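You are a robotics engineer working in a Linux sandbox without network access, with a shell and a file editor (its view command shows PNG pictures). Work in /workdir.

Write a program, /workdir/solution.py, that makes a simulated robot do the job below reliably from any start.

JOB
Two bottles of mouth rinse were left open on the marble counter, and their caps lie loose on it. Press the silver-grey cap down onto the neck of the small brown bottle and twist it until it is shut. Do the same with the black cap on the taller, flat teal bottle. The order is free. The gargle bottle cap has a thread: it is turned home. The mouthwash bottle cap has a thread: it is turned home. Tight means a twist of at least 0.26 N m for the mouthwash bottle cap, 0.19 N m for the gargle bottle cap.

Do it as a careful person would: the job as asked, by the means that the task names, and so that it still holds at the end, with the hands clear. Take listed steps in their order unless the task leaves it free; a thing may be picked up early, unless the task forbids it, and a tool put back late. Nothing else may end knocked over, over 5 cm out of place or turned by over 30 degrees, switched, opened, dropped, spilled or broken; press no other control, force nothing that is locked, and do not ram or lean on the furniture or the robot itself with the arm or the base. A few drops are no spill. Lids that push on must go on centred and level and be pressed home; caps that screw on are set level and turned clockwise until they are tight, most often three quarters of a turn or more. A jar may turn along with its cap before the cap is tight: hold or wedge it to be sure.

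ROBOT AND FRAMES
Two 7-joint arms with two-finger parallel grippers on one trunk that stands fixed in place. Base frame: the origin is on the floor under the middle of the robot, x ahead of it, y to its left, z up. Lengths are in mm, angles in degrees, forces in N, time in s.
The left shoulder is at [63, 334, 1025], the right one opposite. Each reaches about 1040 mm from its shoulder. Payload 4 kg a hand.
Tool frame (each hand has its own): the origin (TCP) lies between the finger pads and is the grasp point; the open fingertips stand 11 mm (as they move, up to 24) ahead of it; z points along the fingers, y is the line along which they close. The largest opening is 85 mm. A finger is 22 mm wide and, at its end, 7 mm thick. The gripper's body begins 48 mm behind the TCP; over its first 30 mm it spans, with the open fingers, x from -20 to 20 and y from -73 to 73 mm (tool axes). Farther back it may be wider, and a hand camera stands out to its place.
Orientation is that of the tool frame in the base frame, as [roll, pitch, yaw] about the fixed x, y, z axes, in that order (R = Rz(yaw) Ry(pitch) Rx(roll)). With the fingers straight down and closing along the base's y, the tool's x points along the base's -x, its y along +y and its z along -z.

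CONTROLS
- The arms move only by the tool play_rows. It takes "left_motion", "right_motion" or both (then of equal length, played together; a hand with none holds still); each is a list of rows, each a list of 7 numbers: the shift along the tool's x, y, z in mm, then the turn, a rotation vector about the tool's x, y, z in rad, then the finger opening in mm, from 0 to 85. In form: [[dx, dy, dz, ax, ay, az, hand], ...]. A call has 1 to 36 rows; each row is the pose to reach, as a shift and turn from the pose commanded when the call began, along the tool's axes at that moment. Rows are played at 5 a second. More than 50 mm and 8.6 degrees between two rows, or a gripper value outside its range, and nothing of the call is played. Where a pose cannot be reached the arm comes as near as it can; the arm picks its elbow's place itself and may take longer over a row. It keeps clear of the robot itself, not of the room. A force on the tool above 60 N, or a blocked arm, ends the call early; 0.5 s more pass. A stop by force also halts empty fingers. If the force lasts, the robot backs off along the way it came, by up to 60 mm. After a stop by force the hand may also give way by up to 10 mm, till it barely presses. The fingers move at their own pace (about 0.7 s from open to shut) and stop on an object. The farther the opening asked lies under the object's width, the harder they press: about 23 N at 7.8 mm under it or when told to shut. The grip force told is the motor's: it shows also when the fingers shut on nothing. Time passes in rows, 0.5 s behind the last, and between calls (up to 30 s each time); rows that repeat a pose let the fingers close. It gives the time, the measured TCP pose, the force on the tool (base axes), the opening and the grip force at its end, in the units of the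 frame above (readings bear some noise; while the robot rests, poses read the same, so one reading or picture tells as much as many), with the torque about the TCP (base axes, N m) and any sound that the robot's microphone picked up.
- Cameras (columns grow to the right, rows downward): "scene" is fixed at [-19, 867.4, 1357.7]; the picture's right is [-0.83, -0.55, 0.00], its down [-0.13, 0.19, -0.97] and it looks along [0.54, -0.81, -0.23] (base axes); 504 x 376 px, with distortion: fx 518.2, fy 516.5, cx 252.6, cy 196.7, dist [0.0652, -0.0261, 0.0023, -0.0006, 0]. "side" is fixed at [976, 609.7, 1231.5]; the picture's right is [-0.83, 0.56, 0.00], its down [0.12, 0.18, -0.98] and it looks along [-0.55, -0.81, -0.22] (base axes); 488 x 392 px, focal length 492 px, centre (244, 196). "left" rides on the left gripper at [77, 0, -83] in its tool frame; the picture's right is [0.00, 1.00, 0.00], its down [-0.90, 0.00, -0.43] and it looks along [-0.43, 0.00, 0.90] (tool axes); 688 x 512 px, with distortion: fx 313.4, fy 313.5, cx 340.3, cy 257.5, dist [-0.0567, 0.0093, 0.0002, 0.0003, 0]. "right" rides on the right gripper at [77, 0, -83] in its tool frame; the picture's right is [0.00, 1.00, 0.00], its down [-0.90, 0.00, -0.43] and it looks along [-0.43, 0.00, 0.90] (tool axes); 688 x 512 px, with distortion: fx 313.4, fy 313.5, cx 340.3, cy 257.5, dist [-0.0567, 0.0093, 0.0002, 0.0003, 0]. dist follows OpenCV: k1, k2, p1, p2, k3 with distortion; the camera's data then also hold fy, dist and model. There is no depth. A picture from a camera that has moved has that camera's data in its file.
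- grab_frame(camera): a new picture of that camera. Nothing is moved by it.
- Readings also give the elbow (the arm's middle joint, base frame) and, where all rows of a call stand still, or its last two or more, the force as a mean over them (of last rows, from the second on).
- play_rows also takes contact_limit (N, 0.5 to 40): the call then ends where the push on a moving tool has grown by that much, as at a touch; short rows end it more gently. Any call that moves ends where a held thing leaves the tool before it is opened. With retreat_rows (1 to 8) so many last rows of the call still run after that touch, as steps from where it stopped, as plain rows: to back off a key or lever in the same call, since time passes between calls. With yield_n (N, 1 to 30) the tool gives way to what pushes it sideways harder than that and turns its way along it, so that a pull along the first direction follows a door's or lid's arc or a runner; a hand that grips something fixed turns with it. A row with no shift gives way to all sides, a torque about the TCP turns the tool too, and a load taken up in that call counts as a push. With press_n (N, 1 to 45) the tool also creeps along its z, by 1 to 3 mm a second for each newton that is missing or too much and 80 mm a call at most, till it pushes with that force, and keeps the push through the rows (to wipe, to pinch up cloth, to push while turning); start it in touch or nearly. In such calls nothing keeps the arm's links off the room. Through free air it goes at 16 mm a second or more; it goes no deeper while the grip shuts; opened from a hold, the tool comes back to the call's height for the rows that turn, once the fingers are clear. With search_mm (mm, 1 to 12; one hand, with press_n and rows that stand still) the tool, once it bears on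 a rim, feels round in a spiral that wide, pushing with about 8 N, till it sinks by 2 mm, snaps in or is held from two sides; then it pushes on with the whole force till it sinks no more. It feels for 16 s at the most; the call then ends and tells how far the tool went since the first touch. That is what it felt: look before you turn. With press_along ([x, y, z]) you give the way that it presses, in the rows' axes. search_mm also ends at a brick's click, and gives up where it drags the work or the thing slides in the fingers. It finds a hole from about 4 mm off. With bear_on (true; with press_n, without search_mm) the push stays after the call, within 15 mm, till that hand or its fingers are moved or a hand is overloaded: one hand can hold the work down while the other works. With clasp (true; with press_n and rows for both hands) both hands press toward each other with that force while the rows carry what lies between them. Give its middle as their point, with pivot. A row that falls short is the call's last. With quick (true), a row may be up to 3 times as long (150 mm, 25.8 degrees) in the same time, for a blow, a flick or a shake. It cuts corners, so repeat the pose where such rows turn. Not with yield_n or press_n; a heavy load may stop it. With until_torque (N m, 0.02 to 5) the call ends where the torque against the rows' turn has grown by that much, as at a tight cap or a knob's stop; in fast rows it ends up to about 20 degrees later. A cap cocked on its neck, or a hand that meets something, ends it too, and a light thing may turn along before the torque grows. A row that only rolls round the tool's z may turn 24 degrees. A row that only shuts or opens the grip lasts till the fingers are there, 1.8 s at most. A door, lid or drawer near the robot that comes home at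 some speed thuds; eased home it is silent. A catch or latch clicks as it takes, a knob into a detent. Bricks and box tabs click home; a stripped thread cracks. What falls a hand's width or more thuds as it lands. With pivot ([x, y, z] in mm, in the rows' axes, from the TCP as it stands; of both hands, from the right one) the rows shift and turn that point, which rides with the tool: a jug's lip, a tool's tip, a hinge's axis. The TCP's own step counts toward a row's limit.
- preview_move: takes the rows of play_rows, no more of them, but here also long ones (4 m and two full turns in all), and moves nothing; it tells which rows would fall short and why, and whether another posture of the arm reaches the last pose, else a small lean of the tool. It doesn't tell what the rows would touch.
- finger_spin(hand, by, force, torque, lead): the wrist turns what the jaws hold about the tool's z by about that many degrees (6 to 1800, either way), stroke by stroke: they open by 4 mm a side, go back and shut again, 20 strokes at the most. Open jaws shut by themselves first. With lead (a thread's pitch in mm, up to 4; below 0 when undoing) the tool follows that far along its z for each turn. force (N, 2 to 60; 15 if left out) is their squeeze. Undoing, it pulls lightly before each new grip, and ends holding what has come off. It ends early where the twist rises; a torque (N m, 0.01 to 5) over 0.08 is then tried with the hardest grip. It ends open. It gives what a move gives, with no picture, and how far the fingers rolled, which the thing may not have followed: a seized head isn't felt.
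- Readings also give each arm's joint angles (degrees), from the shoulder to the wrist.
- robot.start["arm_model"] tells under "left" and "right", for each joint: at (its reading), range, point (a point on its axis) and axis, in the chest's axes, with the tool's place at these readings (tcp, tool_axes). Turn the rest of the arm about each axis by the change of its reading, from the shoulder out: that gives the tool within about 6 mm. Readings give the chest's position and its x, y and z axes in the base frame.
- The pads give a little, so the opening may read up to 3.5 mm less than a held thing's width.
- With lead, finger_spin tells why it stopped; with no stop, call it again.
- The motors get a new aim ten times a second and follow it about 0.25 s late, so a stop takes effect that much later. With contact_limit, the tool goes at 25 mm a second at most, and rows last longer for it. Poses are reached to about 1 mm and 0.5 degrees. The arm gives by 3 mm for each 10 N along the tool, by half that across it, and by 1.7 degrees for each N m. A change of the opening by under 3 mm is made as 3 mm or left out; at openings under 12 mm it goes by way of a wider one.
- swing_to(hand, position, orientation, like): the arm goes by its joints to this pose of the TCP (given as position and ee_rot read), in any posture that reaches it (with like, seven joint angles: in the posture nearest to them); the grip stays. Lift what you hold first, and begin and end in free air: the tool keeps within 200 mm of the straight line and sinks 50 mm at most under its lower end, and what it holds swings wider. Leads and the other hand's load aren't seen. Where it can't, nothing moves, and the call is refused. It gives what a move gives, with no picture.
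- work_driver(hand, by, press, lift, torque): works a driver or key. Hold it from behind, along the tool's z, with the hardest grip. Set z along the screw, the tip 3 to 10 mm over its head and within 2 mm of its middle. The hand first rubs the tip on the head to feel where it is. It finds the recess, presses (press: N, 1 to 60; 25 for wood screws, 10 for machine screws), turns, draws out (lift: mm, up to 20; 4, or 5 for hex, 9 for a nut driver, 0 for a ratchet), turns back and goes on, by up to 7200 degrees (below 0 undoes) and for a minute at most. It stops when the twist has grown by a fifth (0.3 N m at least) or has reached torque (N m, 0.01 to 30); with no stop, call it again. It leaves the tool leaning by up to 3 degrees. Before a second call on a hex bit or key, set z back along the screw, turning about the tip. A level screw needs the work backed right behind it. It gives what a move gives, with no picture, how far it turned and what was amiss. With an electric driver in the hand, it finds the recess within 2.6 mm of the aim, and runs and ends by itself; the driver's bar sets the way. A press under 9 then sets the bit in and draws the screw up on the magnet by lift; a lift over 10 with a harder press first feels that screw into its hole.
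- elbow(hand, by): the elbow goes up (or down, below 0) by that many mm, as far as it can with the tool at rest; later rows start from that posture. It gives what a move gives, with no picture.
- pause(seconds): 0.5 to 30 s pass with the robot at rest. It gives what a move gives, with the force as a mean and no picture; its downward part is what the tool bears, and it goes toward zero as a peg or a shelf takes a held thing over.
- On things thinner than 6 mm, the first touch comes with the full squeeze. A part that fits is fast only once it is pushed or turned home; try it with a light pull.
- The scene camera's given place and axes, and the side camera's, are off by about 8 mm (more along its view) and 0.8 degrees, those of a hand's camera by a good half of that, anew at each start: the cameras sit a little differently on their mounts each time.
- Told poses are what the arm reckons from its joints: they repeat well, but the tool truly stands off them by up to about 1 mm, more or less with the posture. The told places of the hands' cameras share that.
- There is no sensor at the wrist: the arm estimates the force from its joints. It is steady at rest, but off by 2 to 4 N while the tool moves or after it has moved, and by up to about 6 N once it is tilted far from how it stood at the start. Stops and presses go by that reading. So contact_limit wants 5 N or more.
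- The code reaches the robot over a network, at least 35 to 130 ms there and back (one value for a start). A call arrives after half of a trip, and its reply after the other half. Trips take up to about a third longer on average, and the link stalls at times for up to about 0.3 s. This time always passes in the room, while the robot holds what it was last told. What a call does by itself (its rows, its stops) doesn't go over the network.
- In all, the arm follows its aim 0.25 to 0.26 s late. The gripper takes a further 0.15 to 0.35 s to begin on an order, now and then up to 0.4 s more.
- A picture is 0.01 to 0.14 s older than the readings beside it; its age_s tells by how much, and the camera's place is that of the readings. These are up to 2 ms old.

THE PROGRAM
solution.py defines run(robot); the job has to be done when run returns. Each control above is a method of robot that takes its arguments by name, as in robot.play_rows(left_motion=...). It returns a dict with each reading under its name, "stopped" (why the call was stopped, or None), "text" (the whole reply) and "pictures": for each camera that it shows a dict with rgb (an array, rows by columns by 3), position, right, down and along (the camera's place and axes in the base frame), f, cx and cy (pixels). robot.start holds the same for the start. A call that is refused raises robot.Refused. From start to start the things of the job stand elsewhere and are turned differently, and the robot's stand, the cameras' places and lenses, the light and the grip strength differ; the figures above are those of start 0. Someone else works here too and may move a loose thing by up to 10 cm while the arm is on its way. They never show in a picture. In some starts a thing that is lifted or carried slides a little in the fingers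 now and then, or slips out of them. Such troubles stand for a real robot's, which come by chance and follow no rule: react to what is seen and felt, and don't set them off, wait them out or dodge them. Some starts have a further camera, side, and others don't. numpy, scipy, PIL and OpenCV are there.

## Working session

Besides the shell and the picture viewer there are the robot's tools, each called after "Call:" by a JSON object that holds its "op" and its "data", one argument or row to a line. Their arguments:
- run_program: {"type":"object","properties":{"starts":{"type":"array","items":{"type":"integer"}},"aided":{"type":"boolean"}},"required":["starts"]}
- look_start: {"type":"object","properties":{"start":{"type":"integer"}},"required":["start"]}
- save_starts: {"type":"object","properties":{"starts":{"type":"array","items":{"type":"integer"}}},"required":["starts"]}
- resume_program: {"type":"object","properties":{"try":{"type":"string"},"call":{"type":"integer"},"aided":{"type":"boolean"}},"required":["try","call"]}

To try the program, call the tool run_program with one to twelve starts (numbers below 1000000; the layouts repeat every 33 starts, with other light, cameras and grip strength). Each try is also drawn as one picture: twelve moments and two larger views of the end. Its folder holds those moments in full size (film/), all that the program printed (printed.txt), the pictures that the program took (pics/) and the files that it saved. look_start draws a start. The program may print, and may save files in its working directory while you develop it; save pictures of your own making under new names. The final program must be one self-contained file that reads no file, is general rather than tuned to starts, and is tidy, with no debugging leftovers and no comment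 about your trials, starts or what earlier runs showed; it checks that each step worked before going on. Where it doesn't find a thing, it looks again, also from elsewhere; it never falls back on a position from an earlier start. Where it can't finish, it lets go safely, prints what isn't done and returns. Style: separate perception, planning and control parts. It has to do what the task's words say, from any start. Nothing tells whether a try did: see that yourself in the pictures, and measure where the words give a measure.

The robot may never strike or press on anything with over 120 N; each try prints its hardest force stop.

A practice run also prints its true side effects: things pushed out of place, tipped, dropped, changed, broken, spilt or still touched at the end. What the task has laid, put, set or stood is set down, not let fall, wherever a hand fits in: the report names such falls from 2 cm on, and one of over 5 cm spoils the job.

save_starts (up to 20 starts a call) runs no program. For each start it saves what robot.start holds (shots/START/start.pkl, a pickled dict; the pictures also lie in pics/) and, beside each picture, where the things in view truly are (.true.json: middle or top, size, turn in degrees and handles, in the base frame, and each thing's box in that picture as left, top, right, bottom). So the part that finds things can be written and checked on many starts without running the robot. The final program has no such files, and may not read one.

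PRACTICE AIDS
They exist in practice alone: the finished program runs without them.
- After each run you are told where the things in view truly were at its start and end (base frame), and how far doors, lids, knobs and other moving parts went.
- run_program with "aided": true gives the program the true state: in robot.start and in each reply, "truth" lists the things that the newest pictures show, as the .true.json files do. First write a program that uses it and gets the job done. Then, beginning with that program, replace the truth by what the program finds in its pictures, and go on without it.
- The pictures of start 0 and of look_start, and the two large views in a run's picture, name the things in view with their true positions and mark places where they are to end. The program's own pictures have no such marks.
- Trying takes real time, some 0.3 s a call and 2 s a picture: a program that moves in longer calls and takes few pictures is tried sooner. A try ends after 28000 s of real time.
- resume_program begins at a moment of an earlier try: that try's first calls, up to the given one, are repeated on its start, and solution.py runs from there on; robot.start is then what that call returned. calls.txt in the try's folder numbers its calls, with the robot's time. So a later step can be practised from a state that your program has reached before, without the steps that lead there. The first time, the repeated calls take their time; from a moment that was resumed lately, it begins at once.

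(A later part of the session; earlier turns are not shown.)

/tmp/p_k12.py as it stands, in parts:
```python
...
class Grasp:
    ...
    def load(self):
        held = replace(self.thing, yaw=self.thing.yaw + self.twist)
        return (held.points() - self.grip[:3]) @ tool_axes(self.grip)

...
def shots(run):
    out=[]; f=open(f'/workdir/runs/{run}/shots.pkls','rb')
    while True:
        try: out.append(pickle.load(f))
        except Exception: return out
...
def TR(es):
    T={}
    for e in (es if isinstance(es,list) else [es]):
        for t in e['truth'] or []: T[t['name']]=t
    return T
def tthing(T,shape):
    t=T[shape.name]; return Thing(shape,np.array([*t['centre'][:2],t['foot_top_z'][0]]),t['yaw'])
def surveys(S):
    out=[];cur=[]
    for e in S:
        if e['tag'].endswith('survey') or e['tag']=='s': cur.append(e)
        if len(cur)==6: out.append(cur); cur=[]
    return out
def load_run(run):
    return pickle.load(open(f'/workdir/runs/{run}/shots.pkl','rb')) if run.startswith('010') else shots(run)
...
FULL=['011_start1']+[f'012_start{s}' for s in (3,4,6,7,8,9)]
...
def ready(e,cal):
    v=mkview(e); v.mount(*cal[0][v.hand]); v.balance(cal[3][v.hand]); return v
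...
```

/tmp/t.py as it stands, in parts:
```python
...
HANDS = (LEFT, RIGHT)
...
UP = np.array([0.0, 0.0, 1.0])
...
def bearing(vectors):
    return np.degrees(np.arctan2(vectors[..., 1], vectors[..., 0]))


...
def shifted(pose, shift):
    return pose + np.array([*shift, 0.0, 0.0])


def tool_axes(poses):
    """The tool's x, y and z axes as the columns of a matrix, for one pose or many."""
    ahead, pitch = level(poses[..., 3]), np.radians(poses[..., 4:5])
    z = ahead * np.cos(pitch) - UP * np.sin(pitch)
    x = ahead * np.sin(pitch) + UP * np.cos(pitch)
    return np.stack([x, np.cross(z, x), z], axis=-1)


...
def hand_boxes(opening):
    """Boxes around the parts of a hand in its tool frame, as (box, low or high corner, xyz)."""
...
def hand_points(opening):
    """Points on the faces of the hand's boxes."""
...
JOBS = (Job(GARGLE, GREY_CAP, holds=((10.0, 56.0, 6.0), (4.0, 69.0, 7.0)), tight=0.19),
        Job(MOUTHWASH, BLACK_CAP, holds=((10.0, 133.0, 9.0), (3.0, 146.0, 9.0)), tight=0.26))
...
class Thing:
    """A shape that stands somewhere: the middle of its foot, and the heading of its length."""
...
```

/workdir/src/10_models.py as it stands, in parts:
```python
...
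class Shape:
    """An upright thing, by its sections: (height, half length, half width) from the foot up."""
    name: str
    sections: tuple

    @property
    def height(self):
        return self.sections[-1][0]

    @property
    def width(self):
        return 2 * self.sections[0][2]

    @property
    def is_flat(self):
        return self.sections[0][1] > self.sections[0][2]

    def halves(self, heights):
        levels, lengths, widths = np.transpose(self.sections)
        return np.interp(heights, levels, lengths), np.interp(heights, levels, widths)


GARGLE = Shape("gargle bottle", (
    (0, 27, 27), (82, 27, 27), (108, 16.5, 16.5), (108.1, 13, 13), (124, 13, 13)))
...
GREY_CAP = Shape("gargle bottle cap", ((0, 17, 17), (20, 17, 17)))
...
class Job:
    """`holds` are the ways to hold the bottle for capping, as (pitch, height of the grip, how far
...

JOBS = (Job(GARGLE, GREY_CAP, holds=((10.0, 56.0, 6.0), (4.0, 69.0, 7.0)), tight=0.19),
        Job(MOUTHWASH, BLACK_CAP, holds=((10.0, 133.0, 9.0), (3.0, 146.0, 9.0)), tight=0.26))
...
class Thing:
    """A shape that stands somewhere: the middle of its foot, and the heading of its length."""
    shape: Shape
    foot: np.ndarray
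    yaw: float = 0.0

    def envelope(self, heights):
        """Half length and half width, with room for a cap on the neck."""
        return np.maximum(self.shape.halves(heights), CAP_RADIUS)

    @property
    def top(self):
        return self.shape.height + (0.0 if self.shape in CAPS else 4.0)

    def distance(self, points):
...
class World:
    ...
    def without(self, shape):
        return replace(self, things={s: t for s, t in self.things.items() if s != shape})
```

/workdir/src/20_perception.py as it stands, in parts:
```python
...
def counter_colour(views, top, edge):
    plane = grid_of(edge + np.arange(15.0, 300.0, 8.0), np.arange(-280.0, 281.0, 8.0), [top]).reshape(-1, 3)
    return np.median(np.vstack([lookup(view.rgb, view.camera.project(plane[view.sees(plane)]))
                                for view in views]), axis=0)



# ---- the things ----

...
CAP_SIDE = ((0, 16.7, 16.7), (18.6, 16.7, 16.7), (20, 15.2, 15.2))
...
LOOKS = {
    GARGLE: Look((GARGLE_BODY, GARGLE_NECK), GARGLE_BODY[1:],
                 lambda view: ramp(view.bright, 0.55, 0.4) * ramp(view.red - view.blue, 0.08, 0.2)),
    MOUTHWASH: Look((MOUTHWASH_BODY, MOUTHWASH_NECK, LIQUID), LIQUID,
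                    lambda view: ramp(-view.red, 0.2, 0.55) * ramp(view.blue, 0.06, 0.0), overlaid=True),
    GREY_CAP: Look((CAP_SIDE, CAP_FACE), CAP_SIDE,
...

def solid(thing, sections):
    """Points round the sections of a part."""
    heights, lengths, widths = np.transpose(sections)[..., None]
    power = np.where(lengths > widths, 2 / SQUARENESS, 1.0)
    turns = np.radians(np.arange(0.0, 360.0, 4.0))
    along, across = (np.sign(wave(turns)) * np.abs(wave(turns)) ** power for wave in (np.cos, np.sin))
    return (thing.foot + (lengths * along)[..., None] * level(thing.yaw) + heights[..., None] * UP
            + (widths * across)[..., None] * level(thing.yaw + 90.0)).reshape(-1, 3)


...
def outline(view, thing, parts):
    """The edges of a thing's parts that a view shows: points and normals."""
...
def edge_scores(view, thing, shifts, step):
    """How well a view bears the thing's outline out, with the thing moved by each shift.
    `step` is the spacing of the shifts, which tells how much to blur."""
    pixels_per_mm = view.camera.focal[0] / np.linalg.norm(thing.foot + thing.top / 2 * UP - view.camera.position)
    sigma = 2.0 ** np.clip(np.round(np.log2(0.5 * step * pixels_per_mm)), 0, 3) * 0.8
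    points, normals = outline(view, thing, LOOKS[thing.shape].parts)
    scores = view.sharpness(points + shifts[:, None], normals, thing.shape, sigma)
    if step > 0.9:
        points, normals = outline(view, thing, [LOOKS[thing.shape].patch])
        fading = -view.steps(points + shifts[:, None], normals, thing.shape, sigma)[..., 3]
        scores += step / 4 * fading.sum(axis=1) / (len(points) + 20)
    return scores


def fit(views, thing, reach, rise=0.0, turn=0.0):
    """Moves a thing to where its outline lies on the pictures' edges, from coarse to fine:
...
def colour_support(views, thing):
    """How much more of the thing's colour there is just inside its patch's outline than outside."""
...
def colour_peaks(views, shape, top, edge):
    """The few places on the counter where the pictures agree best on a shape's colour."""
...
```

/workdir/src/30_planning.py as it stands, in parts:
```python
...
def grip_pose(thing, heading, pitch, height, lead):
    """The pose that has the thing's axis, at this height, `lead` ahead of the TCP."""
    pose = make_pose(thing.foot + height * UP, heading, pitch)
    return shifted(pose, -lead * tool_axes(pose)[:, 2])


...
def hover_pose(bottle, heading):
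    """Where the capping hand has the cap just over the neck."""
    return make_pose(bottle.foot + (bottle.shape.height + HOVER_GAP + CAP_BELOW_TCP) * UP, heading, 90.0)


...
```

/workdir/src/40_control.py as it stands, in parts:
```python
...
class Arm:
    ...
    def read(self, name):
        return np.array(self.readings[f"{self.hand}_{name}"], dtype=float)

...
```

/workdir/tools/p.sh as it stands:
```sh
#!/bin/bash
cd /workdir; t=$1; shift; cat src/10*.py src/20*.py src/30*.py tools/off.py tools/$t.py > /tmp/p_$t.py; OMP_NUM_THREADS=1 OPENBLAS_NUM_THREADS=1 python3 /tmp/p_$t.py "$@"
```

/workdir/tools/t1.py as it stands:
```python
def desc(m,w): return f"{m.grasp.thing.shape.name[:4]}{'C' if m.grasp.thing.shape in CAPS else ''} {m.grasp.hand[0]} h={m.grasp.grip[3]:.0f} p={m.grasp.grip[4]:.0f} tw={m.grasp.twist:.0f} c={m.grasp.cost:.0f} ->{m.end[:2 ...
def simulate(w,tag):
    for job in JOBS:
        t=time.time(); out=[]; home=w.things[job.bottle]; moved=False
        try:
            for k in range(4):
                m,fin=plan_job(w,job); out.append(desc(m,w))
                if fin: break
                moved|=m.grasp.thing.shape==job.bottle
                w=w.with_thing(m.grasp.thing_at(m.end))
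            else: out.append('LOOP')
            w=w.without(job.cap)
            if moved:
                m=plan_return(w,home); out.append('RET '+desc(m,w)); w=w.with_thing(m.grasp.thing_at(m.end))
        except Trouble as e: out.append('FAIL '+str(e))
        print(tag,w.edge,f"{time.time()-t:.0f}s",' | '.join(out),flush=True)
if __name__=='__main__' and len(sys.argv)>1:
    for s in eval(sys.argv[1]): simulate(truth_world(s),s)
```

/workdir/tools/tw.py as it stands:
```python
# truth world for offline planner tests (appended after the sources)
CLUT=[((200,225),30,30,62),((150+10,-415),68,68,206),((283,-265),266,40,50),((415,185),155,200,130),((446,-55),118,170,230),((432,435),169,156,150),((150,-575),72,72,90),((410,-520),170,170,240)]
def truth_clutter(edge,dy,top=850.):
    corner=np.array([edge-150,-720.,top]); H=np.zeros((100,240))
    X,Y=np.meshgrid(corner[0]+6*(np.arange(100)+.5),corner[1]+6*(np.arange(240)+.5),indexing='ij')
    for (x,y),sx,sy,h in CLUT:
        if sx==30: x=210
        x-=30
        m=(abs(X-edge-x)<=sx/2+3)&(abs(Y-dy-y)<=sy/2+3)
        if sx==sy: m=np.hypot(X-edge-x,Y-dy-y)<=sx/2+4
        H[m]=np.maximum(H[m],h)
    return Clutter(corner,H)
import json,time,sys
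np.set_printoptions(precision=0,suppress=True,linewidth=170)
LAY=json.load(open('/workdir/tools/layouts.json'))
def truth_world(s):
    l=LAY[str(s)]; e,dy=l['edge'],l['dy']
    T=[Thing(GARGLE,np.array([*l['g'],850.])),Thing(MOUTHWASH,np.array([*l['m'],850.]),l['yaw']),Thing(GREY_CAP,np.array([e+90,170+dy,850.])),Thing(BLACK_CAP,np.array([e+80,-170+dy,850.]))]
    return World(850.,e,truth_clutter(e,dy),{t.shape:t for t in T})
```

```bash
cd /workdir && for s in 4 7 8; do sed -n '19,28p' runs/012_start$s/log.txt | cut -c1-200; echo; done; cat runs/012_start0/log.txt | tail -12 | cut -c1-200; ls runs/012_start8; cat runs/012_start0/printed.txt | tail -5; cat runs/012_start5/printed.txt | tail
```

```text
25 58s shift/take/follow r  p [ 673.8   88.6 1140.2] F [ 0.7  2.8 -1.8] Mz -0.71 w 85.1 j [ 55  42  -2  74 -87 -65  65] 
27 shift/take/aim PIC right g[763,73,904]y-46t0 m[762,-49,945]y124t0 gC[660,170,860]y180t0 mC[650,-170,860]y180t0
28 62s shift/take/follow r  p [675.1  88.4 931.6] F [ 1.3  2.3 -1.3] Mz -0.57 w 85.1 j [ 58  61   3  80 -79 -66  38] 
30 shift/take/aim PIC right g[798,114,904]y-48t0 m[762,-49,945]y124t0 gC[660,170,860]y180t0 mC[650,-170,860]y180t0
>>> the gargle bottle isn't where it was; looking again
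31 64s withdraw/set_fingers r  p [675.1  88.3 932.1] F [ 1.4  2.3 -1.1] Mz -0.58 w 85.1 j [ 58  61   3  80 -79 -66  38] 
32 69s withdraw/follow r  p [ 675.2   87.9 1139.7] F [ 1.2  4.4 -3.7] Mz -0.95 w 85.1 j [ 56  43   0  74 -88 -64  65] 
33 72s withdraw/follow r  p [ 620.5 -269.7 1169.5] F [ 0.2  4.  -1.8] Mz -0.74 w 85.1 j [-36   8 -35 128  26 -36 -14] 
34 77s withdraw/swing r  p [ 499.5 -319.7 1180.1] F [ 1.3  1.7 -1. ] Mz -0.23 w 85.1 j [ -4 -10  -5 104   0  46  -1] 
35 78s withdraw/set_fingers r  p [ 499.6 -319.9 1180.3] F [ 1.   1.7 -1.2] Mz -0.23 w 85.1 j [ -4 -10  -5 104   0  46  -1] 

25 57s shift/take/follow r  p [ 682.2   34.5 1139.8] F [-2.1  2.   2.2] Mz -0.5 w 85.3 j [ 37  27  -1 104 -33 -35  25] 
27 shift/take/aim PIC right g[767,64,904]y-44t0 m[753,-89,945]y167t0 gC[660,120,860]y180t0 mC[650,-220,860]y180t0
28 61s shift/take/follow r  p [683.8  34.2 931.5] F [-0.4  0.6  1.3] Mz -0.28 w 85.3 j [ 36  52  -4 110 -21 -64   9] 
30 shift/take/aim PIC right g[709,103,904]y-44t0 m[753,-89,945]y167t0 gC[660,120,860]y180t0 mC[650,-220,860]y180t0
>>> the gargle bottle isn't where it was; looking again
31 63s withdraw/set_fingers r  p [683.7  34.2 931.9] F [-0.5  0.4  1.4] Mz -0.26 w 85.3 j [ 36  52  -4 110 -21 -64   9] 
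32 68s withdraw/follow r  p [ 682.3   34.8 1140. ] F [-0.9  0.8  1.2] Mz -0.51 w 85.3 j [ 39  27   0 104 -33 -36  25] 
33 71s withdraw/follow r  p [ 620.7 -270.6 1169.2] F [-0.9  0.7 -0.2] Mz -0.33 w 85.3 j [ -6   6  -1 128  33 -39 -23] 
34 76s withdraw/swing r  p [ 499.9 -319.9 1180.2] F [-0.1  0.4 -0.4] Mz -0.13 w 85.3 j [ -9 -10  -8 104  -2  46   0] 
35 77s withdraw/set_fingers r  p [ 500.  -320.  1180.2] F [ 0.   0.4 -0.4] Mz -0.13 w 85.3 j [ -9 -10  -8 104  -2  46   0] 

25 56s shift/take/follow r  p [ 666.7   21.1 1139.6] F [ 2.4 -3.8  1.4] Mz 0.83 w 85.1 j [ 25  24  -6 110  -1 -33   4] 
27 shift/take/aim PIC right g[745,66,904]y105t0 m[744,-113,945]y-106t0 gC[660,170,860]y180t0 mC[650,-170,860]y180t0
28 60s shift/take/follow r  p [668.6  20.9 932. ] F [ 3.2 -4.4  2.2] Mz 0.63 w 85.1 j [ 26  51  -5 116   1 -67   4] 
30 shift/take/aim PIC right g[680,10,904]y120t0 m[744,-113,945]y-106t0 gC[660,170,860]y180t0 mC[650,-170,860]y180t0
>>> the gargle bottle isn't where it was; looking again
31 62s withdraw/set_fingers r  p [668.4  20.7 932.4] F [ 3.1 -4.   2. ] Mz 0.72 w 85.1 j [ 26  51  -5 116   1 -67   4] 
32 67s withdraw/follow r  p [ 668.    20.3 1139.9] F [ 3.3 -5.5  0.5] Mz 1.17 w 85.1 j [ 25  24  -6 110  -1 -33   4] 
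33 70s withdraw/follow r  p [ 620.8 -270.6 1168.7] F [ 2.9 -3.6  2. ] Mz 0.64 w 85.1 j [ -7   6  -2 129  33 -40 -23] 
34 74s withdraw/swing r  p [ 500.4 -320.2 1180.5] F [ 1.1 -2.9  1.2] Mz 0.23 w 85.1 j [ -8 -10  -8 104  -2  46   0] 
35 75s withdraw/set_fingers r  p [ 500.6 -320.4 1180.3] F [ 1.  -2.8  1.3] Mz 0.21 w 85.1 j [ -8 -10  -8 104  -2  46   0] 

6 22s survey l  p [ 639.5  109.2 1150.3] F [-2.   1.4  0.6] Mz -0.29 w 85.1 j [ 11  29 -29  58  29  76 -37] 
8 survey PIC left g[781,68,904]y112t0 m[781,-56,945]y-97t0 gC[710,170,860]y180t0 mC[700,-170,860]y180t0
9 27s survey l  p [ 660.5  290.5 1149.8] F [-0.2  0.7  2.8] Mz 0.06 w 85.1 j [-42  41 -64  60   5  72  54] 
11 survey PIC left g[781,68,904]y112t0 m[781,-56,945]y-97t0 gC[710,170,860]y180t0 mC[700,-170,860]y180t0
12 31s survey/swing l  p [ 499.8  319.9 1179.5] F [-2.5  3.5 -1. ] Mz -0.53 w 85.1 j [ -9 -10  -9 104  -2  46   1] 
13 34s survey r  p [ 539.9 -149.4 1134.2] F [-0.7  0.3 -0.4] Mz -0.19 w 85.1 j [ -5  -1 -33 111  34  25 -43] 
15 survey PIC right g[781,68,904]y112t0 m[781,-56,945]y-97t0 mC[700,-170,860]y180t0 gC[710,170,860]y180t0
16 37s survey r  p [ 640.  -110.5 1149.1] F [-1.4  0.  -0.7] Mz -0.16 w 85.1 j [  8  31 -37  57  34  78 -39] 
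18 survey PIC right g[781,68,904]y112t0 m[781,-56,945]y-97t0 mC[700,-170,860]y180t0 gC[710,170,860]y180t0
19 42s survey r  p [ 659.8 -291.  1149.8] F [ 1.   2.6 -1.6] Mz -0.31 w 85.1 j [-44  44 -72  61  13  72  49] 
21 survey PIC right g[781,68,904]y112t0 m[781,-56,945]y-97t0 mC[700,-170,860]y180t0 gC[710,170,860]y180t0
22 46s survey/swing r  p [ 499.8 -320.  1179.9] F [-0.8  0.8 -0.6] Mz -0.22 w 85.1 j [ -9 -10  -9 104  -2  46   1] 
calls.txt
film
film.png
log.txt
pics
printed.txt
shots.pkls
solution.py
                 ~~~~~~~~~~~~~~~~^^^^^^^^^^^^^^^^^^^^^^^^^^^
  File "solution.py", line 237, in survey
    c = SPY.truth['heated roller case']['centre']; edge, dy = c[0] - 415, c[1] - 185
        ~~~~~~~~~^^^^^^^^^^^^^^^^^^^^^^
KeyError: 'heated roller case'
  File "solution.py", line 965, in work
    self.survey()
    ~~~~~~~~~~~^^
  File "solution.py", line 811, in survey
    self.world = self.eyes.survey(views, wanted, self.world)
                 ~~~~~~~~~~~~~~~~^^^^^^^^^^^^^^^^^^^^^^^^^^^
  File "solution.py", line 237, in survey
    c = SPY.truth['heated roller case']['centre']; edge, dy = c[0] - 415, c[1] - 185
        ~~~~~~~~~^^^^^^^^^^^^^^^^^^^^^^
KeyError: 'heated roller case'
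```

```bash
cd /workdir && cat > /tmp/g.py <<'E'
w=truth_world(1)
def pgap(poses,op,partner,pop):
    P=hand_points(op)@np.swapaxes(tool_axes(poses),1,2)+poses[:,None,:3]
    local=(P-partner[:3])@tool_axes(partner); lows,highs=np.swapaxes(hand_boxes(pop),0,1)
    o=np.maximum(np.maximum(lows-local[...,None,:],local[...,None,:]-highs),0)
    return np.linalg.norm(o,axis=-1).min(axis=(1,2))
for job in JOBS:
    b=Thing(job.bottle,np.array([640,0,850.]))
    for way in job.holds:
        hold=grip_pose(b,0.,*way)
        print(job.bottle.name,way,'hover',pgap(hover_pose(b,0)[None],34,hold,job.bottle.width))
        print(pgap(np.array([shifted(hover_pose(b,t),-23*UP) for t in range(-180,181,15)]),50,hold,job.bottle.width))
E
cat src/10_models.py src/30_planning.py tools/tw.py tools/t1.py /tmp/g.py > /tmp/t.py; python3 /tmp/t.py
cat > tools/h1.py <<'E'
S=shots('012_start8')
for e in S:
    if e['n'] in (256,261):
        st=e['state']
        for h in HANDS:
            A=Rotation.from_euler('xyz',st[h+'_ee_rot'],degrees=True).as_matrix(); print(e['n'],h,st[h+'_position'],bearing(np.cross(UP,A[:,1])),A[:,2],st[h+'_elbow'])
E
tools/p.sh h1
```

```text
gargle bottle (10.0, 56.0, 6.0) hover [57.]
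[39. 35. 30. 14.  1.  0.  1.  0.  1. 14. 30. 35. 39. 35. 30. 14.  1.  0.  1.  0.  1. 14. 30. 35. 39.]
gargle bottle (4.0, 69.0, 7.0) hover [51.]
[32. 29. 25. 22. 11.  9. 11.  9. 11. 22. 25. 29. 32. 29. 25. 22. 11.  9. 11.  9. 11. 22. 25. 29. 32.]
mouthwash bottle (10.0, 133.0, 9.0) hover [62.]
[45. 40. 33. 16.  6.  6.  6.  6.  6. 16. 33. 40. 45. 40. 33. 16.  6.  6.  6.  6.  6. 16. 33. 40. 45.]
mouthwash bottle (3.0, 146.0, 9.0) hover [58.]
[38. 35. 31. 25. 15. 12. 15. 12. 15. 25. 31. 35. 38. 35. 31. 25. 15. 12. 15. 12. 15. 25. 31. 35. 38.]
256 left [607.3, -258.2, 985.1] -20.98362419395902 [ 0.92 -0.35 -0.17] [178.2, 8.0, 1269.0]
256 right [500.0, -320.2, 1180.7] -4.528988959263464e-15 [ 0.65 -0.   -0.76] [-13.1, -322.0, 1439.0]
261 left [607.2, -258.2, 985.1] -20.885112282754818 [ 0.92 -0.35 -0.17] [178.2, 8.0, 1269.0]
261 right [650.0, -169.6, 1068.7] -54.099301866881476 [-0.  0. -1.] [363.9, -280.1, 1310.9]
```

```bash
cd /workdir && cat > /tmp/g.py <<'E'
def pgap(poses,op,partner,pop):
    P=hand_points(op)@np.swapaxes(tool_axes(poses),1,2)+poses[:,None,:3]
    local=(P-partner[:3])@tool_axes(partner); lows,highs=np.swapaxes(hand_boxes(pop),0,1)
    o=np.maximum(lows-local[...,None,:],local[...,None,:]-highs)
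    d=np.linalg.norm(np.maximum(o,0),axis=-1)+np.minimum(o.max(-1),0)
    for k in range(len(poses)):
        i,j=np.unravel_index(d[k].argmin(),d[k].shape); print(poses[k],round(d[k].min(),1),'own pt',hand_points(op)[i],'partner pt',local[k,i],'box',j)
pgap(np.array([[650.5,-169.7,z,-54.1,90] for z in range(1000,930,-5)]),62,np.array([607.2,-258.2,985.1,-20.9,10]),42)
E
cat src/10_models.py src/30_planning.py tools/tw.py tools/t1.py /tmp/g.py > /tmp/t.py; python3 /tmp/t.py; sed -n 195p runs/012_start8/log.txt; grep -n "screw_on" runs/012_start*/log.txt | grep "fingers rolled" | cut -c1-300
```

```text
[ 650. -170. 1000.  -54.   90.] 9.2 own pt [-14.  49. -20.] partner pt [ 29. -65. -35.] box 5
[ 650. -170.  995.  -54.   90.] 4.3 own pt [-14.  49. -20.] partner pt [ 24. -65. -34.] box 5
[ 650. -170.  990.  -54.   90.] 0.5 own pt [-14.  49. -20.] partner pt [ 19. -65. -34.] box 5
[ 650. -170.  985.  -54.   90.] 1.3 own pt [-14.  49. -20.] partner pt [ 14. -65. -33.] box 5
[ 650. -170.  980.  -54.   90.] 0.2 own pt [-20.  73. -34.] partner pt [ 20. -48. -52.] box 6
[ 650. -170.  975.  -54.   90.] -3.6 own pt [-20.  61. -34.] partner pt [ 16. -58. -45.] box 5
[ 650. -170.  970.  -54.   90.] -6.1 own pt [-20.  61. -34.] partner pt [ 11. -58. -44.] box 5
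[ 650. -170.  965.  -54.   90.] -7.0 own pt [-20.  61. -34.] partner pt [  7. -58. -43.] box 5
[ 650. -170.  960.  -54.   90.] -7.8 own pt [-20.  61. -34.] partner pt [  2. -58. -42.] box 5
[ 650. -170.  955.  -54.   90.] -7.3 own pt [-20.  61. -34.] partner pt [ -3. -58. -41.] box 5
[ 650. -170.  950.  -54.   90.] -7.8 own pt [-20.  61. -42.] partner pt [ -0. -58. -42.] box 5
[ 650. -170.  945.  -54.   90.] -7.7 own pt [-20.  61. -50.] partner pt [  3. -58. -42.] box 5
[ 650. -170.  940.  -54.   90.] -7.5 own pt [-20.  60. -60.] partner pt [  7. -59. -42.] box 5
[ 650. -170.  935.  -54.   90.] -7.6 own pt [-20.  60. -60.] partner pt [  2. -59. -42.] box 5
262 437s take/follow r  p [ 652.5 -168.7  963.6] F [ 0.5 -0.8  0.3] Mz -0.08 w 62.4 j [ 10  48 -16  49  13  86 -76] ['stops so far: 1, the hardest at 60 N', 'stopped in row 10 (right hand): the force on the tool passed its limit at 60 N (the readings are from after the stop) (hand on the other arm); the commanded pose is now the measured one']
runs/012_start3/log.txt:66:93 165s screw_on l  p [641.   78.5 984.7] F [0.  0.7 1.1] Mz 0.05 w 50.0 j [ 18  51 -18  40  14  91   0] ['fingers rolled: 149.0', 'strokes: 4', 'stopped: the twist at the wrist rose to the torque asked for']
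runs/012_start3/log.txt:152:210 391s screw_on r  p [ 576.6  -79.9 1070.3] F [0.2 2.2 0.6] Mz 0.21 w 85.3 j [  44   52   63   34  -40  114 -147] ['stops so far: 1', 'fingers rolled: 188.0', 'strokes: 6', 'stopped: the twist at the wrist rose to the torque asked for']
runs/012_start4/log.txt:90:123 224s screw_on l  p [640.   79.1 984.9] F [-0.4 -0.9  1.6] Mz -0.13 w 50.4 j [ 18  50 -15  42  12  89 -14] ['fingers rolled: 159.0', 'strokes: 4', 'stopped: the twist at the wrist rose to the torque asked for']
runs/012_start4/log.txt:214:290 494s screw_on r  p [ 617.9 -143.4 1067.3] F [0.6 0.4 2. ] Mz 0.04 w 49.2 j [ 14  42 -13  42   8  98   3] ['fingers rolled: 171.0', 'strokes: 4', 'stopped: the twist at the wrist rose to the torque asked for']
runs/012_start6/log.txt:66:93 164s screw_on l  p [616.5  37.1 985.2] F [ 0.3 -0.5  0.7] Mz -0.06 w 49.1 j [ 22  51 -19  41  15  91  16] ['fingers rolled: 155.0', 'strokes: 4', 'stopped: the twist at the wrist rose to the torque asked for']
runs/012_start6/log.txt:188:258 432s screw_on r  p [ 615.4 -120.1 1065.6] F [0.5 2.9 0.8] Mz 0.03 w 50.4 j [ 20  42   0  42   0  96 -78] ['fingers rolled: 164.0', 'strokes: 3', 'stopped: the twist at the wrist rose to the torque asked for']
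runs/012_start7/log.txt:92:126 228s screw_on l  p [617.3  39.1 984.7] F [ 0.2 -1.3  0. ] Mz -0.18 w 50.0 j [ 24  50 -12  42   9  90 -25] ['fingers rolled: 168.0', 'strokes: 4', 'stopped: the twist at the wrist rose to the torque asked for']
runs/012_start7/log.txt:176:240 416s screw_on r  p [ 616.4 -118.4 1066.7] F [-1.8  0.5  0.3] Mz 0.03 w 50.5 j [ 20  43  -2  40   1  98 -78] ['fingers rolled: 164.0', 'strokes: 3', 'stopped: the twist at the wrist rose to the torque asked for']
runs/012_start8/log.txt:90:123 216s screw_on l  p [614.   40.5 984.2] F [-1.1 -1.2 -0.5] Mz 0.11 w 50.6 j [ 22  50 -16  43  12  89 -12] ['fingers rolled: 174.0', 'strokes: 4', 'stopped: the twist at the wrist rose to the torque asked for']
runs/012_start8/log.txt:273:366 611s screw_on r  p [ 597.9 -260.5 1067.5] F [ 0.7 -1.6 -0.1] Mz -0.04 w 50.6 j [ 13  33  11  58  -6  90 -71] ['stops so far: 1, the hardest at 60 N', 'fingers rolled: 172.0', 'strokes: 3', 'stopped: the twist at the wrist rose to the torque asked for']
runs/012_start9/log.txt:65:91 157s screw_on l  p [641.6  76.6 985.1] F [-2.5  0.1 -0.1] Mz 0.03 w 48.6 j [ 18  51 -16  39  12  91 -12] ['fingers rolled: 159.0', 'strokes: 4', 'stopped: the twist at the wrist rose to the torque asked for']
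runs/012_start9/log.txt:149:205 336s screw_on r  p [ 616.3  -81.7 1066.1] F [ 1.1 -1.7 -0.3] Mz -0.07 w 50.6 j [ 23  46  -4  33   3 101 -70] ['fingers rolled: 171.0', 'strokes: 3', 'stopped: the twist at the wrist rose to the torque asked for']
```

```bash
cd /workdir && sed -n '141,160p' runs/012_start3/log.txt | cut -c1-420; tail -3 runs/012_start3/log.txt | cut -c1-200; python3 - <<'E'
import pickle
s=pickle.load(open('/workdir/shots/0/start.pkl','rb'))
for j in s['arm_model']['left']['joints'] if 'joints' in s['arm_model']['left'] else s['arm_model']['left'].items(): print(j)
E
```

```text
194  PIC right g[788,106,904]y69t0 m[599,-81,945]y95t0 mC[598,-82,1073]y-171t0 gC[788,106,968]y-124t0
196 screw_on/centre_cap PIC left g[788,106,904]y69t0 m[599,-81,945]y95t0 mC[598,-82,1073]y-171t0 gC[788,106,968]y-124t0
197 309s screw_on/centre_cap r  p [ 599.3  -80.1 1090. ] F [0.2 0.1 0.8] Mz 0.0 w 34.0 j [  20   44  -18   35   13  102 -115] 
199 screw_on/centre_cap PIC left g[788,106,904]y69t0 m[599,-81,945]y95t0 mC[599,-80,1074]y-171t1 gC[788,106,968]y-124t0
200 314s screw_on r {'press_n': 8.0} p [ 598.9  -80.8 1069.4] F [-2.7 -1.   7.8] Mz 0.22 w 34.0 j [  19   43  -18   40   13   98 -115] 
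202 screw_on PIC left g[788,106,904]y69t0 m[599,-81,945]y95t0 mC[599,-81,1053]y-171t0 gC[788,106,968]y-124t0
203 318s screw_on r {'press_n': 8.0} p [ 567.9  -71.1 1063.5] F [3.5 0.6 1.6] Mz 0.14 w 33.3 j [  42   47   42   38  -23  107 -176] ['right hand out of reach, approached as far as the arm can: row 10 (row 10: joint 6, 7 at its end (1 is at the shoulder); short by 0.0 mm and 9.0 degrees)', 'stops so far: 1', 'stopped in row 10 (right hand): the arm was blocked; the commanded pose is now the measured one']
205 screw_on PIC left g[788,106,904]y69t0 m[587,-77,948]y95t9 mC[573,-70,1054]y100t9 gC[788,106,968]y-124t0
206 323s screw_on r {'contact_limit': 12.0} p [ 569.   -70.6 1067.6] F [ 3.9 -1.8 -9.2] Mz 0.22 w 33.3 j [  42   48   45   36  -26  110 -175] ['stops so far: 1']
208 screw_on PIC left g[788,106,904]y69t0 m[587,-78,952]y94t8 mC[573,-70,1058]y100t8 gC[788,106,968]y-124t0
209 326s screw_on r {'press_n': 4} p [ 568.2  -71.3 1063.8] F [ 4.2 -0.1  3.7] Mz 0.19 w 33.3 j [  43   48   46   38  -26  108 -175] ['stops so far: 1']
210 391s screw_on r  p [ 576.6  -79.9 1070.3] F [0.2 2.2 0.6] Mz 0.21 w 85.3 j [  44   52   63   34  -40  114 -147] ['stops so far: 1', 'fingers rolled: 188.0', 'strokes: 6', 'stopped: the twist at the wrist rose to the torque asked for']
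212 screw_on PIC left g[788,106,904]y69t0 m[587,-75,947]y91t3 mC[583,-77,1052]y-85t3 gC[788,106,968]y-124t0
213 393s screw_on/set_fingers r  p [ 576.7  -79.9 1070.3] F [0.2 2.2 0.7] Mz 0.21 w 62.6 j [  44   52   63   34  -40  114 -147] ['stops so far: 1']
214 395s screw_on r  p [ 576.3  -79.9 1090.4] F [ 0.3  1.  -0.3] Mz -0.01 w 62.6 j [  36   50   44   25  -30  118 -153] ['stops so far: 1']
215 396s withdraw/set_fingers r  p [ 576.4  -80.  1090.3] F [ 0.4  0.9 -0.4] Mz -0.02 w 62.6 j [  36   50   44   25  -30  118 -153] ['stops so far: 1']
216 397s withdraw/follow r  p [ 495.9 -120.2 1119.5] F [1.2 2.1 0.5] Mz 0.2 w 62.6 j [  48   34   48   54  -20  108 -147] ['stops so far: 1']
217 404s withdraw/follow r  p [ 500.2 -319.9 1179.2] F [ 0.3  2.1 -0.5] Mz 0.15 w 62.6 j [ 60 -16  42 105  27  51 -26] ['stops so far: 1']
218 408s withdraw/swing r  p [ 499.8 -320.2 1180.4] F [ 1.1  2.3 -0.6] Mz 0.04 w 62.6 j [ -9 -10  -9 104  -2  46   0] ['stops so far: 1']
219 409s withdraw/set_fingers r  p [ 499.9 -320.2 1180.2] F [ 1.2  2.2 -0.6] Mz 0.05 w 85.3 j [ -9 -10  -9 104  -2  46   0] ['stops so far: 1']
253 462s survey r  p [ 660.1 -290.8 1148.8] F [2.  2.3 0. ] Mz 0.18 w 85.3 j [-44  45 -73  61  14  72  49] ['stops so far: 1']
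255 survey PIC right g[788,106,904]y69t0 m[774,-51,945]y110t0 mC[774,-51,1050]y-66t0 gC[788,106,968]y-124t0
256 467s survey/swing r  p [ 499.8 -320.4 1180.1] F [ 1.2  2.  -1.4] Mz -0.01 w 85.3 j [ -9 -10  -9 104  -2  46   1] ['stops so far: 1']
('at', [33.57, 5.36, 0.18, 74.29, -0.02, 100.3, 146.6])
('range', [[-175.0, 175.0], [-126.0, 126.0], [-175.0, 175.0], [2.0, 145.0], [-175.0, 175.0], [-117.0, 117.0], [-175.0, 175.0]])
('point', [[60.0, 330.0, -128.4], [63.0, 334.5, 0.0], [82.9, 328.9, 209.5], [95.7, 312.7, 418.9], [263.4, 194.6, 456.4], [350.3, 137.1, 475.4], [350.3, 136.8, 308.0]])
('axis', [[0.0, 0.0, -1.0], [0.553, 0.8332, 0.0], [0.0778, -0.0517, 0.9956], [0.5504, 0.8349, 0.0003], [0.8213, -0.5415, 0.1797], [0.5504, 0.8349, -0.0001], [0.0007, -0.0005, -1.0]])
('slides', [False, False, False, False, False, False, False])
('tcp', [350.4, 136.7, 165.9])
('tool_axes', [[-1.0, 0.0, -0.0007], [0.0, 1.0, -0.0005], [0.0007, -0.0005, -1.0]])
```

```bash
cd /workdir
python3 - <<'E'
import re
p='src/10_models.py'; s=open(p).read()
s=s.replace('''JOBS = (Job(GARGLE, GREY_CAP, holds=((10.0, 56.0, 6.0), (4.0, 69.0, 7.0)), tight=0.19),''','''JOBS = (Job(GARGLE, GREY_CAP, holds=((10.0, 56.0, 8.0), (4.0, 69.0, 7.0)), tight=0.19),''')
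s=s.replace('''    @property
    def shoulder(self):
        """Height of the neck's foot, where the cap's rim ends up."""
        return self.bottle.sections[-3][0]
''','''    def seated_cap(self, bottle):
        """The cap as it sits on this bottle, with its rim at the neck's foot."""
        return Thing(self.cap, bottle.foot + self.bottle.sections[-3][0] * UP)
''')
s=s.replace('''    foot: np.ndarray
    yaw: float = 0.0
''','''    foot: np.ndarray
    yaw: float = 0.0
    capped: bool = False
''')
s=s.replace('''        return replace(self, things={s: t for s, t in self.things.items() if s != shape})
''','''        return replace(self, things={s: t for s, t in self.things.items() if s != shape})

    def levelled(self, top):
        """The same world, with a better measure of the counter's height."""
        return replace(self, top=top, things={shape: replace(thing, foot=np.append(thing.foot[:2], top))
                                              for shape, thing in self.things.items()})
''')
open(p,'w').write(s)

p='src/20_perception.py'; s=open(p).read()
s=s.replace('''def solid(thing, sections):''','''def parts_of(thing):
    """The parts that show: on a capped bottle, the cap in place of the neck."""
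    parts = LOOKS[thing.shape].parts
    if not thing.capped:
        return parts
    body, neck, *others = parts
    return body, tuple((neck[0][0] + height, *halves) for height, *halves in CAP_SIDE), *others


def solid(thing, sections):''')
s=s.replace("outline(view, thing, LOOKS[thing.shape].parts)","outline(view, thing, parts_of(thing))")
s=s.replace("for view in views]), axis=0)\n\n\n\n","for view in views]), axis=0)\n\n\n")
open(p,'w').write(s)
E
cat > tools/k13.py <<'E'
C=pickle.load(open('/tmp/cal.pkl','rb'))
for run in FULL:
    m,top,edge,W=C[run]
    for k,S in enumerate(surveys(load_run(run))):
        T=TR(S); V=[ready(e,C[run]) for e in S]; out=[]
        for job in JOBS:
            tb=tthing(T,job.bottle); capped=T[job.cap.name]['foot_top_z'][0]>900
            best=max((fit(V,Thing(job.bottle,f),12,turn=90)[0] for f in colour_peaks(V,job.bottle,top,edge)),key=lambda t:colour_support(V,t))
            cs=colour_support(V,job.seated_cap(best))
            b2,s2=fit(V,replace(best,capped=True),4,turn=10); b1,s1=fit(V,best,4,turn=10)
            loose=[colour_support(V,fit(V,Thing(job.cap,f),12)[0]) for f in colour_peaks(V,job.cap,top,edge)]
            out.append(f"{job.bottle.name[:3]} {int(capped)} d{np.linalg.norm((b1.foot-tb.foot)[:2]):.1f}/{np.linalg.norm((b2.foot-tb.foot)[:2]):.1f} e{s1:.2f}/{s2:.2f} c{colour_support(V,best):.2f} cap{cs:.2f} loose{np.round(loose,2)}")
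        print(run[4:],k,*out,flush=True)
E
ls -la /tmp/cal.pkl; time tools/p.sh k13
```

```text
-rw-r--r-- 1 agent agent 5617 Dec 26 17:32 /tmp/cal.pkl
start1 0 gar 0 d0.8/1.0 e0.53/0.43 c0.45 cap-0.04 loose[0.8  0.27 0.15] mou 0 d0.5/0.7 e0.57/0.52 c0.66 cap-0.00 loose[0.85 0.19 0.1 ]
start1 1 gar 1 d1.6/0.3 e0.39/0.47 c0.32 cap0.75 loose[0.28 0.1  0.09] mou 0 d0.4/0.8 e0.57/0.52 c0.66 cap-0.00 loose[0.83 0.18 0.11]
start1 2 gar 1 d1.6/0.8 e0.39/0.46 c0.29 cap0.68 loose[0.14 0.11 0.04] mou 1 d1.2/1.5 e0.52/0.60 c0.62 cap0.87 loose[0.2  0.13 0.18]
start3 0 gar 0 d0.4/0.2 e0.54/0.44 c0.49 cap0.01 loose[0.78 0.25 0.29] mou 0 d0.6/1.1 e0.56/0.53 c0.64 cap-0.02 loose[0.92 0.14 0.21]
start3 1 gar 1 d2.3/0.4 e0.40/0.48 c0.32 cap0.85 loose[0.24 0.31 0.04] mou 0 d0.6/0.8 e0.56/0.53 c0.65 cap-0.02 loose[0.92 0.24 0.1 ]
start3 2 gar 1 d1.1/0.3 e0.40/0.48 c0.33 cap0.85 loose[0.29 0.12 0.09] mou 1 d0.8/0.6 e0.52/0.59 c0.63 cap0.89 loose[0.24 0.17 0.13]
start4 0 gar 0 d1.3/1.4 e0.52/0.41 c0.49 cap-0.00 loose[0.75 0.17 0.13] mou 0 d0.2/0.2 e0.57/0.53 c0.68 cap-0.05 loose[0.87 0.1  0.15]
start4 1 gar 0 d0.5/1.1 e0.52/0.44 c0.52 cap-0.04 loose[0.74 0.19 0.15] mou 0 d0.3/0.3 e0.56/0.52 c0.68 cap-0.02 loose[0.87 0.1  0.14]
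start4 2 gar 1 d1.0/0.5 e0.39/0.47 c0.37 cap0.80 loose[0.16 0.17 0.14] mou 0 d0.3/0.3 e0.57/0.52 c0.69 cap-0.02 loose[0.87 0.08 0.15]
start4 3 gar 1 d1.4/0.6 e0.39/0.47 c0.37 cap0.81 loose[0.23 0.17 0.14] mou 0 d0.5/0.6 e0.56/0.52 c0.68 cap-0.04 loose[0.75 0.16 0.13]
start4 4 gar 1 d2.0/0.7 e0.38/0.45 c0.37 cap0.80 loose[0.17 0.07 0.09] mou 1 d1.2/1.3 e0.52/0.59 c0.69 cap0.84 loose[0.13 0.16 0.25]
start6 0 gar 0 d0.6/1.4 e0.53/0.42 c0.51 cap-0.02 loose[0.78 0.3  0.16] mou 0 d1.0/0.8 e0.56/0.51 c0.61 cap-0.00 loose[0.87 0.11 0.21]
start6 1 gar 1 d2.9/0.7 e0.39/0.46 c0.33 cap0.75 loose[0.31 0.13 0.12] mou 0 d0.8/1.0 e0.55/0.51 c0.61 cap-0.01 loose[0.85 0.22 0.06]
start6 2 gar 1 d3.1/0.3 e0.38/0.46 c0.34 cap0.73 loose[0.21 0.14 0.13] mou 0 d1.6/1.8 e0.55/0.52 c0.57 cap-0.05 loose[0.82 0.13 0.18]
start6 3 gar 1 d3.2/0.7 e0.39/0.46 c0.34 cap0.74 loose[0.13 0.13 0.06] mou 1 d2.5/1.1 e0.49/0.58 c0.51 cap0.83 loose[0.19 0.12 0.1 ]
start6 4 gar 1 d3.1/0.6 e0.38/0.46 c0.33 cap0.75 loose[0.15 0.16 0.24] mou 1 d0.9/0.6 e0.51/0.59 c0.59 cap0.82 loose[0.17 0.09 0.23]
start7 0 gar 0 d1.4/1.5 e0.53/0.42 c0.54 cap-0.00 loose[0.72 0.19 0.15] mou 0 d0.8/1.0 e0.56/0.51 c0.59 cap-0.04 loose[0.86 0.21 0.13]
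start7 1 gar 0 d1.9/1.8 e0.53/0.44 c0.47 cap-0.01 loose[0.72 0.17 0.17] mou 0 d0.8/0.9 e0.55/0.51 c0.58 cap-0.02 loose[0.85 0.23 0.12]
start7 2 gar 1 d3.3/2.1 e0.40/0.46 c0.33 cap0.66 loose[0.18 0.13 0.11] mou 0 d0.7/0.8 e0.55/0.51 c0.57 cap-0.03 loose[0.84 0.13 0.16]
start7 3 gar 1 d3.1/2.1 e0.40/0.46 c0.32 cap0.67 loose[0.12 0.09 0.12] mou 1 d0.4/0.8 e0.50/0.58 c0.54 cap0.84 loose[0.14 0.22 0.24]
start8 0 gar 0 d0.4/1.0 e0.53/0.42 c0.45 cap-0.02 loose[0.79 0.33 0.13] mou 0 d0.3/0.5 e0.58/0.53 c0.55 cap-0.02 loose[0.84 0.12 0.13]
start8 1 gar 0 d0.8/3.3 e0.53/0.42 c0.48 cap-0.01 loose[0.8  0.32 0.14] mou 0 d0.4/0.6 e0.57/0.52 c0.55 cap0.01 loose[0.85 0.16 0.13]
start8 2 gar 1 d0.9/0.6 e0.39/0.46 c0.33 cap0.84 loose[0.33 0.13 0.17] mou 0 d0.3/0.3 e0.57/0.52 c0.55 cap-0.01 loose[0.83 0.13 0.17]
start8 3 gar 1 d1.3/0.9 e0.38/0.45 c0.34 cap0.84 loose[0.31 0.14 0.19] mou 0 d1.1/1.4 e0.58/0.55 c0.38 cap-0.02 loose[0.86 0.08 0.2 ]
start8 4 gar 1 d1.8/1.1 e0.38/0.45 c0.32 cap0.72 loose[0.33 0.15 0.14] mou 0 d1.5/1.7 e0.58/0.55 c0.29 cap-0.02 loose[0.86 0.15 0.13]
start8 5 gar 1 d1.3/0.8 e0.38/0.45 c0.33 cap0.82 loose[0.22 0.14 0.17] mou 1 d1.5/0.6 e0.55/0.58 c0.34 cap0.64 loose[0.15 0.16 0.11]
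start8 6 gar 1 d0.9/0.7 e0.38/0.46 c0.32 cap0.81 loose[0.15 0.17 0.05] mou 1 d0.2/0.5 e0.52/0.58 c0.53 cap0.86 loose[0.1  0.16 0.18]
start9 0 gar 0 d2.0/1.7 e0.54/0.43 c0.53 cap0.01 loose[0.73 0.09 0.17] mou 0 d1.7/1.9 e0.58/0.52 c0.66 cap-0.02 loose[0.87 0.13 0.15]
start9 1 gar 1 d2.6/2.0 e0.38/0.45 c0.36 cap0.85 loose[0.13 0.11 0.09] mou 0 d1.8/2.3 e0.57/0.52 c0.66 cap-0.02 loose[0.88 0.12 0.15]
start9 2 gar 1 d3.4/2.1 e0.38/0.45 c0.38 cap0.86 loose[0.16 0.11 0.2 ] mou 1 d2.2/2.6 e0.52/0.58 c0.63 cap0.83 loose[0.15 0.16 0.2 ]
real	2m17.125s
user	2m15.626s
sys	0m1.916s
```

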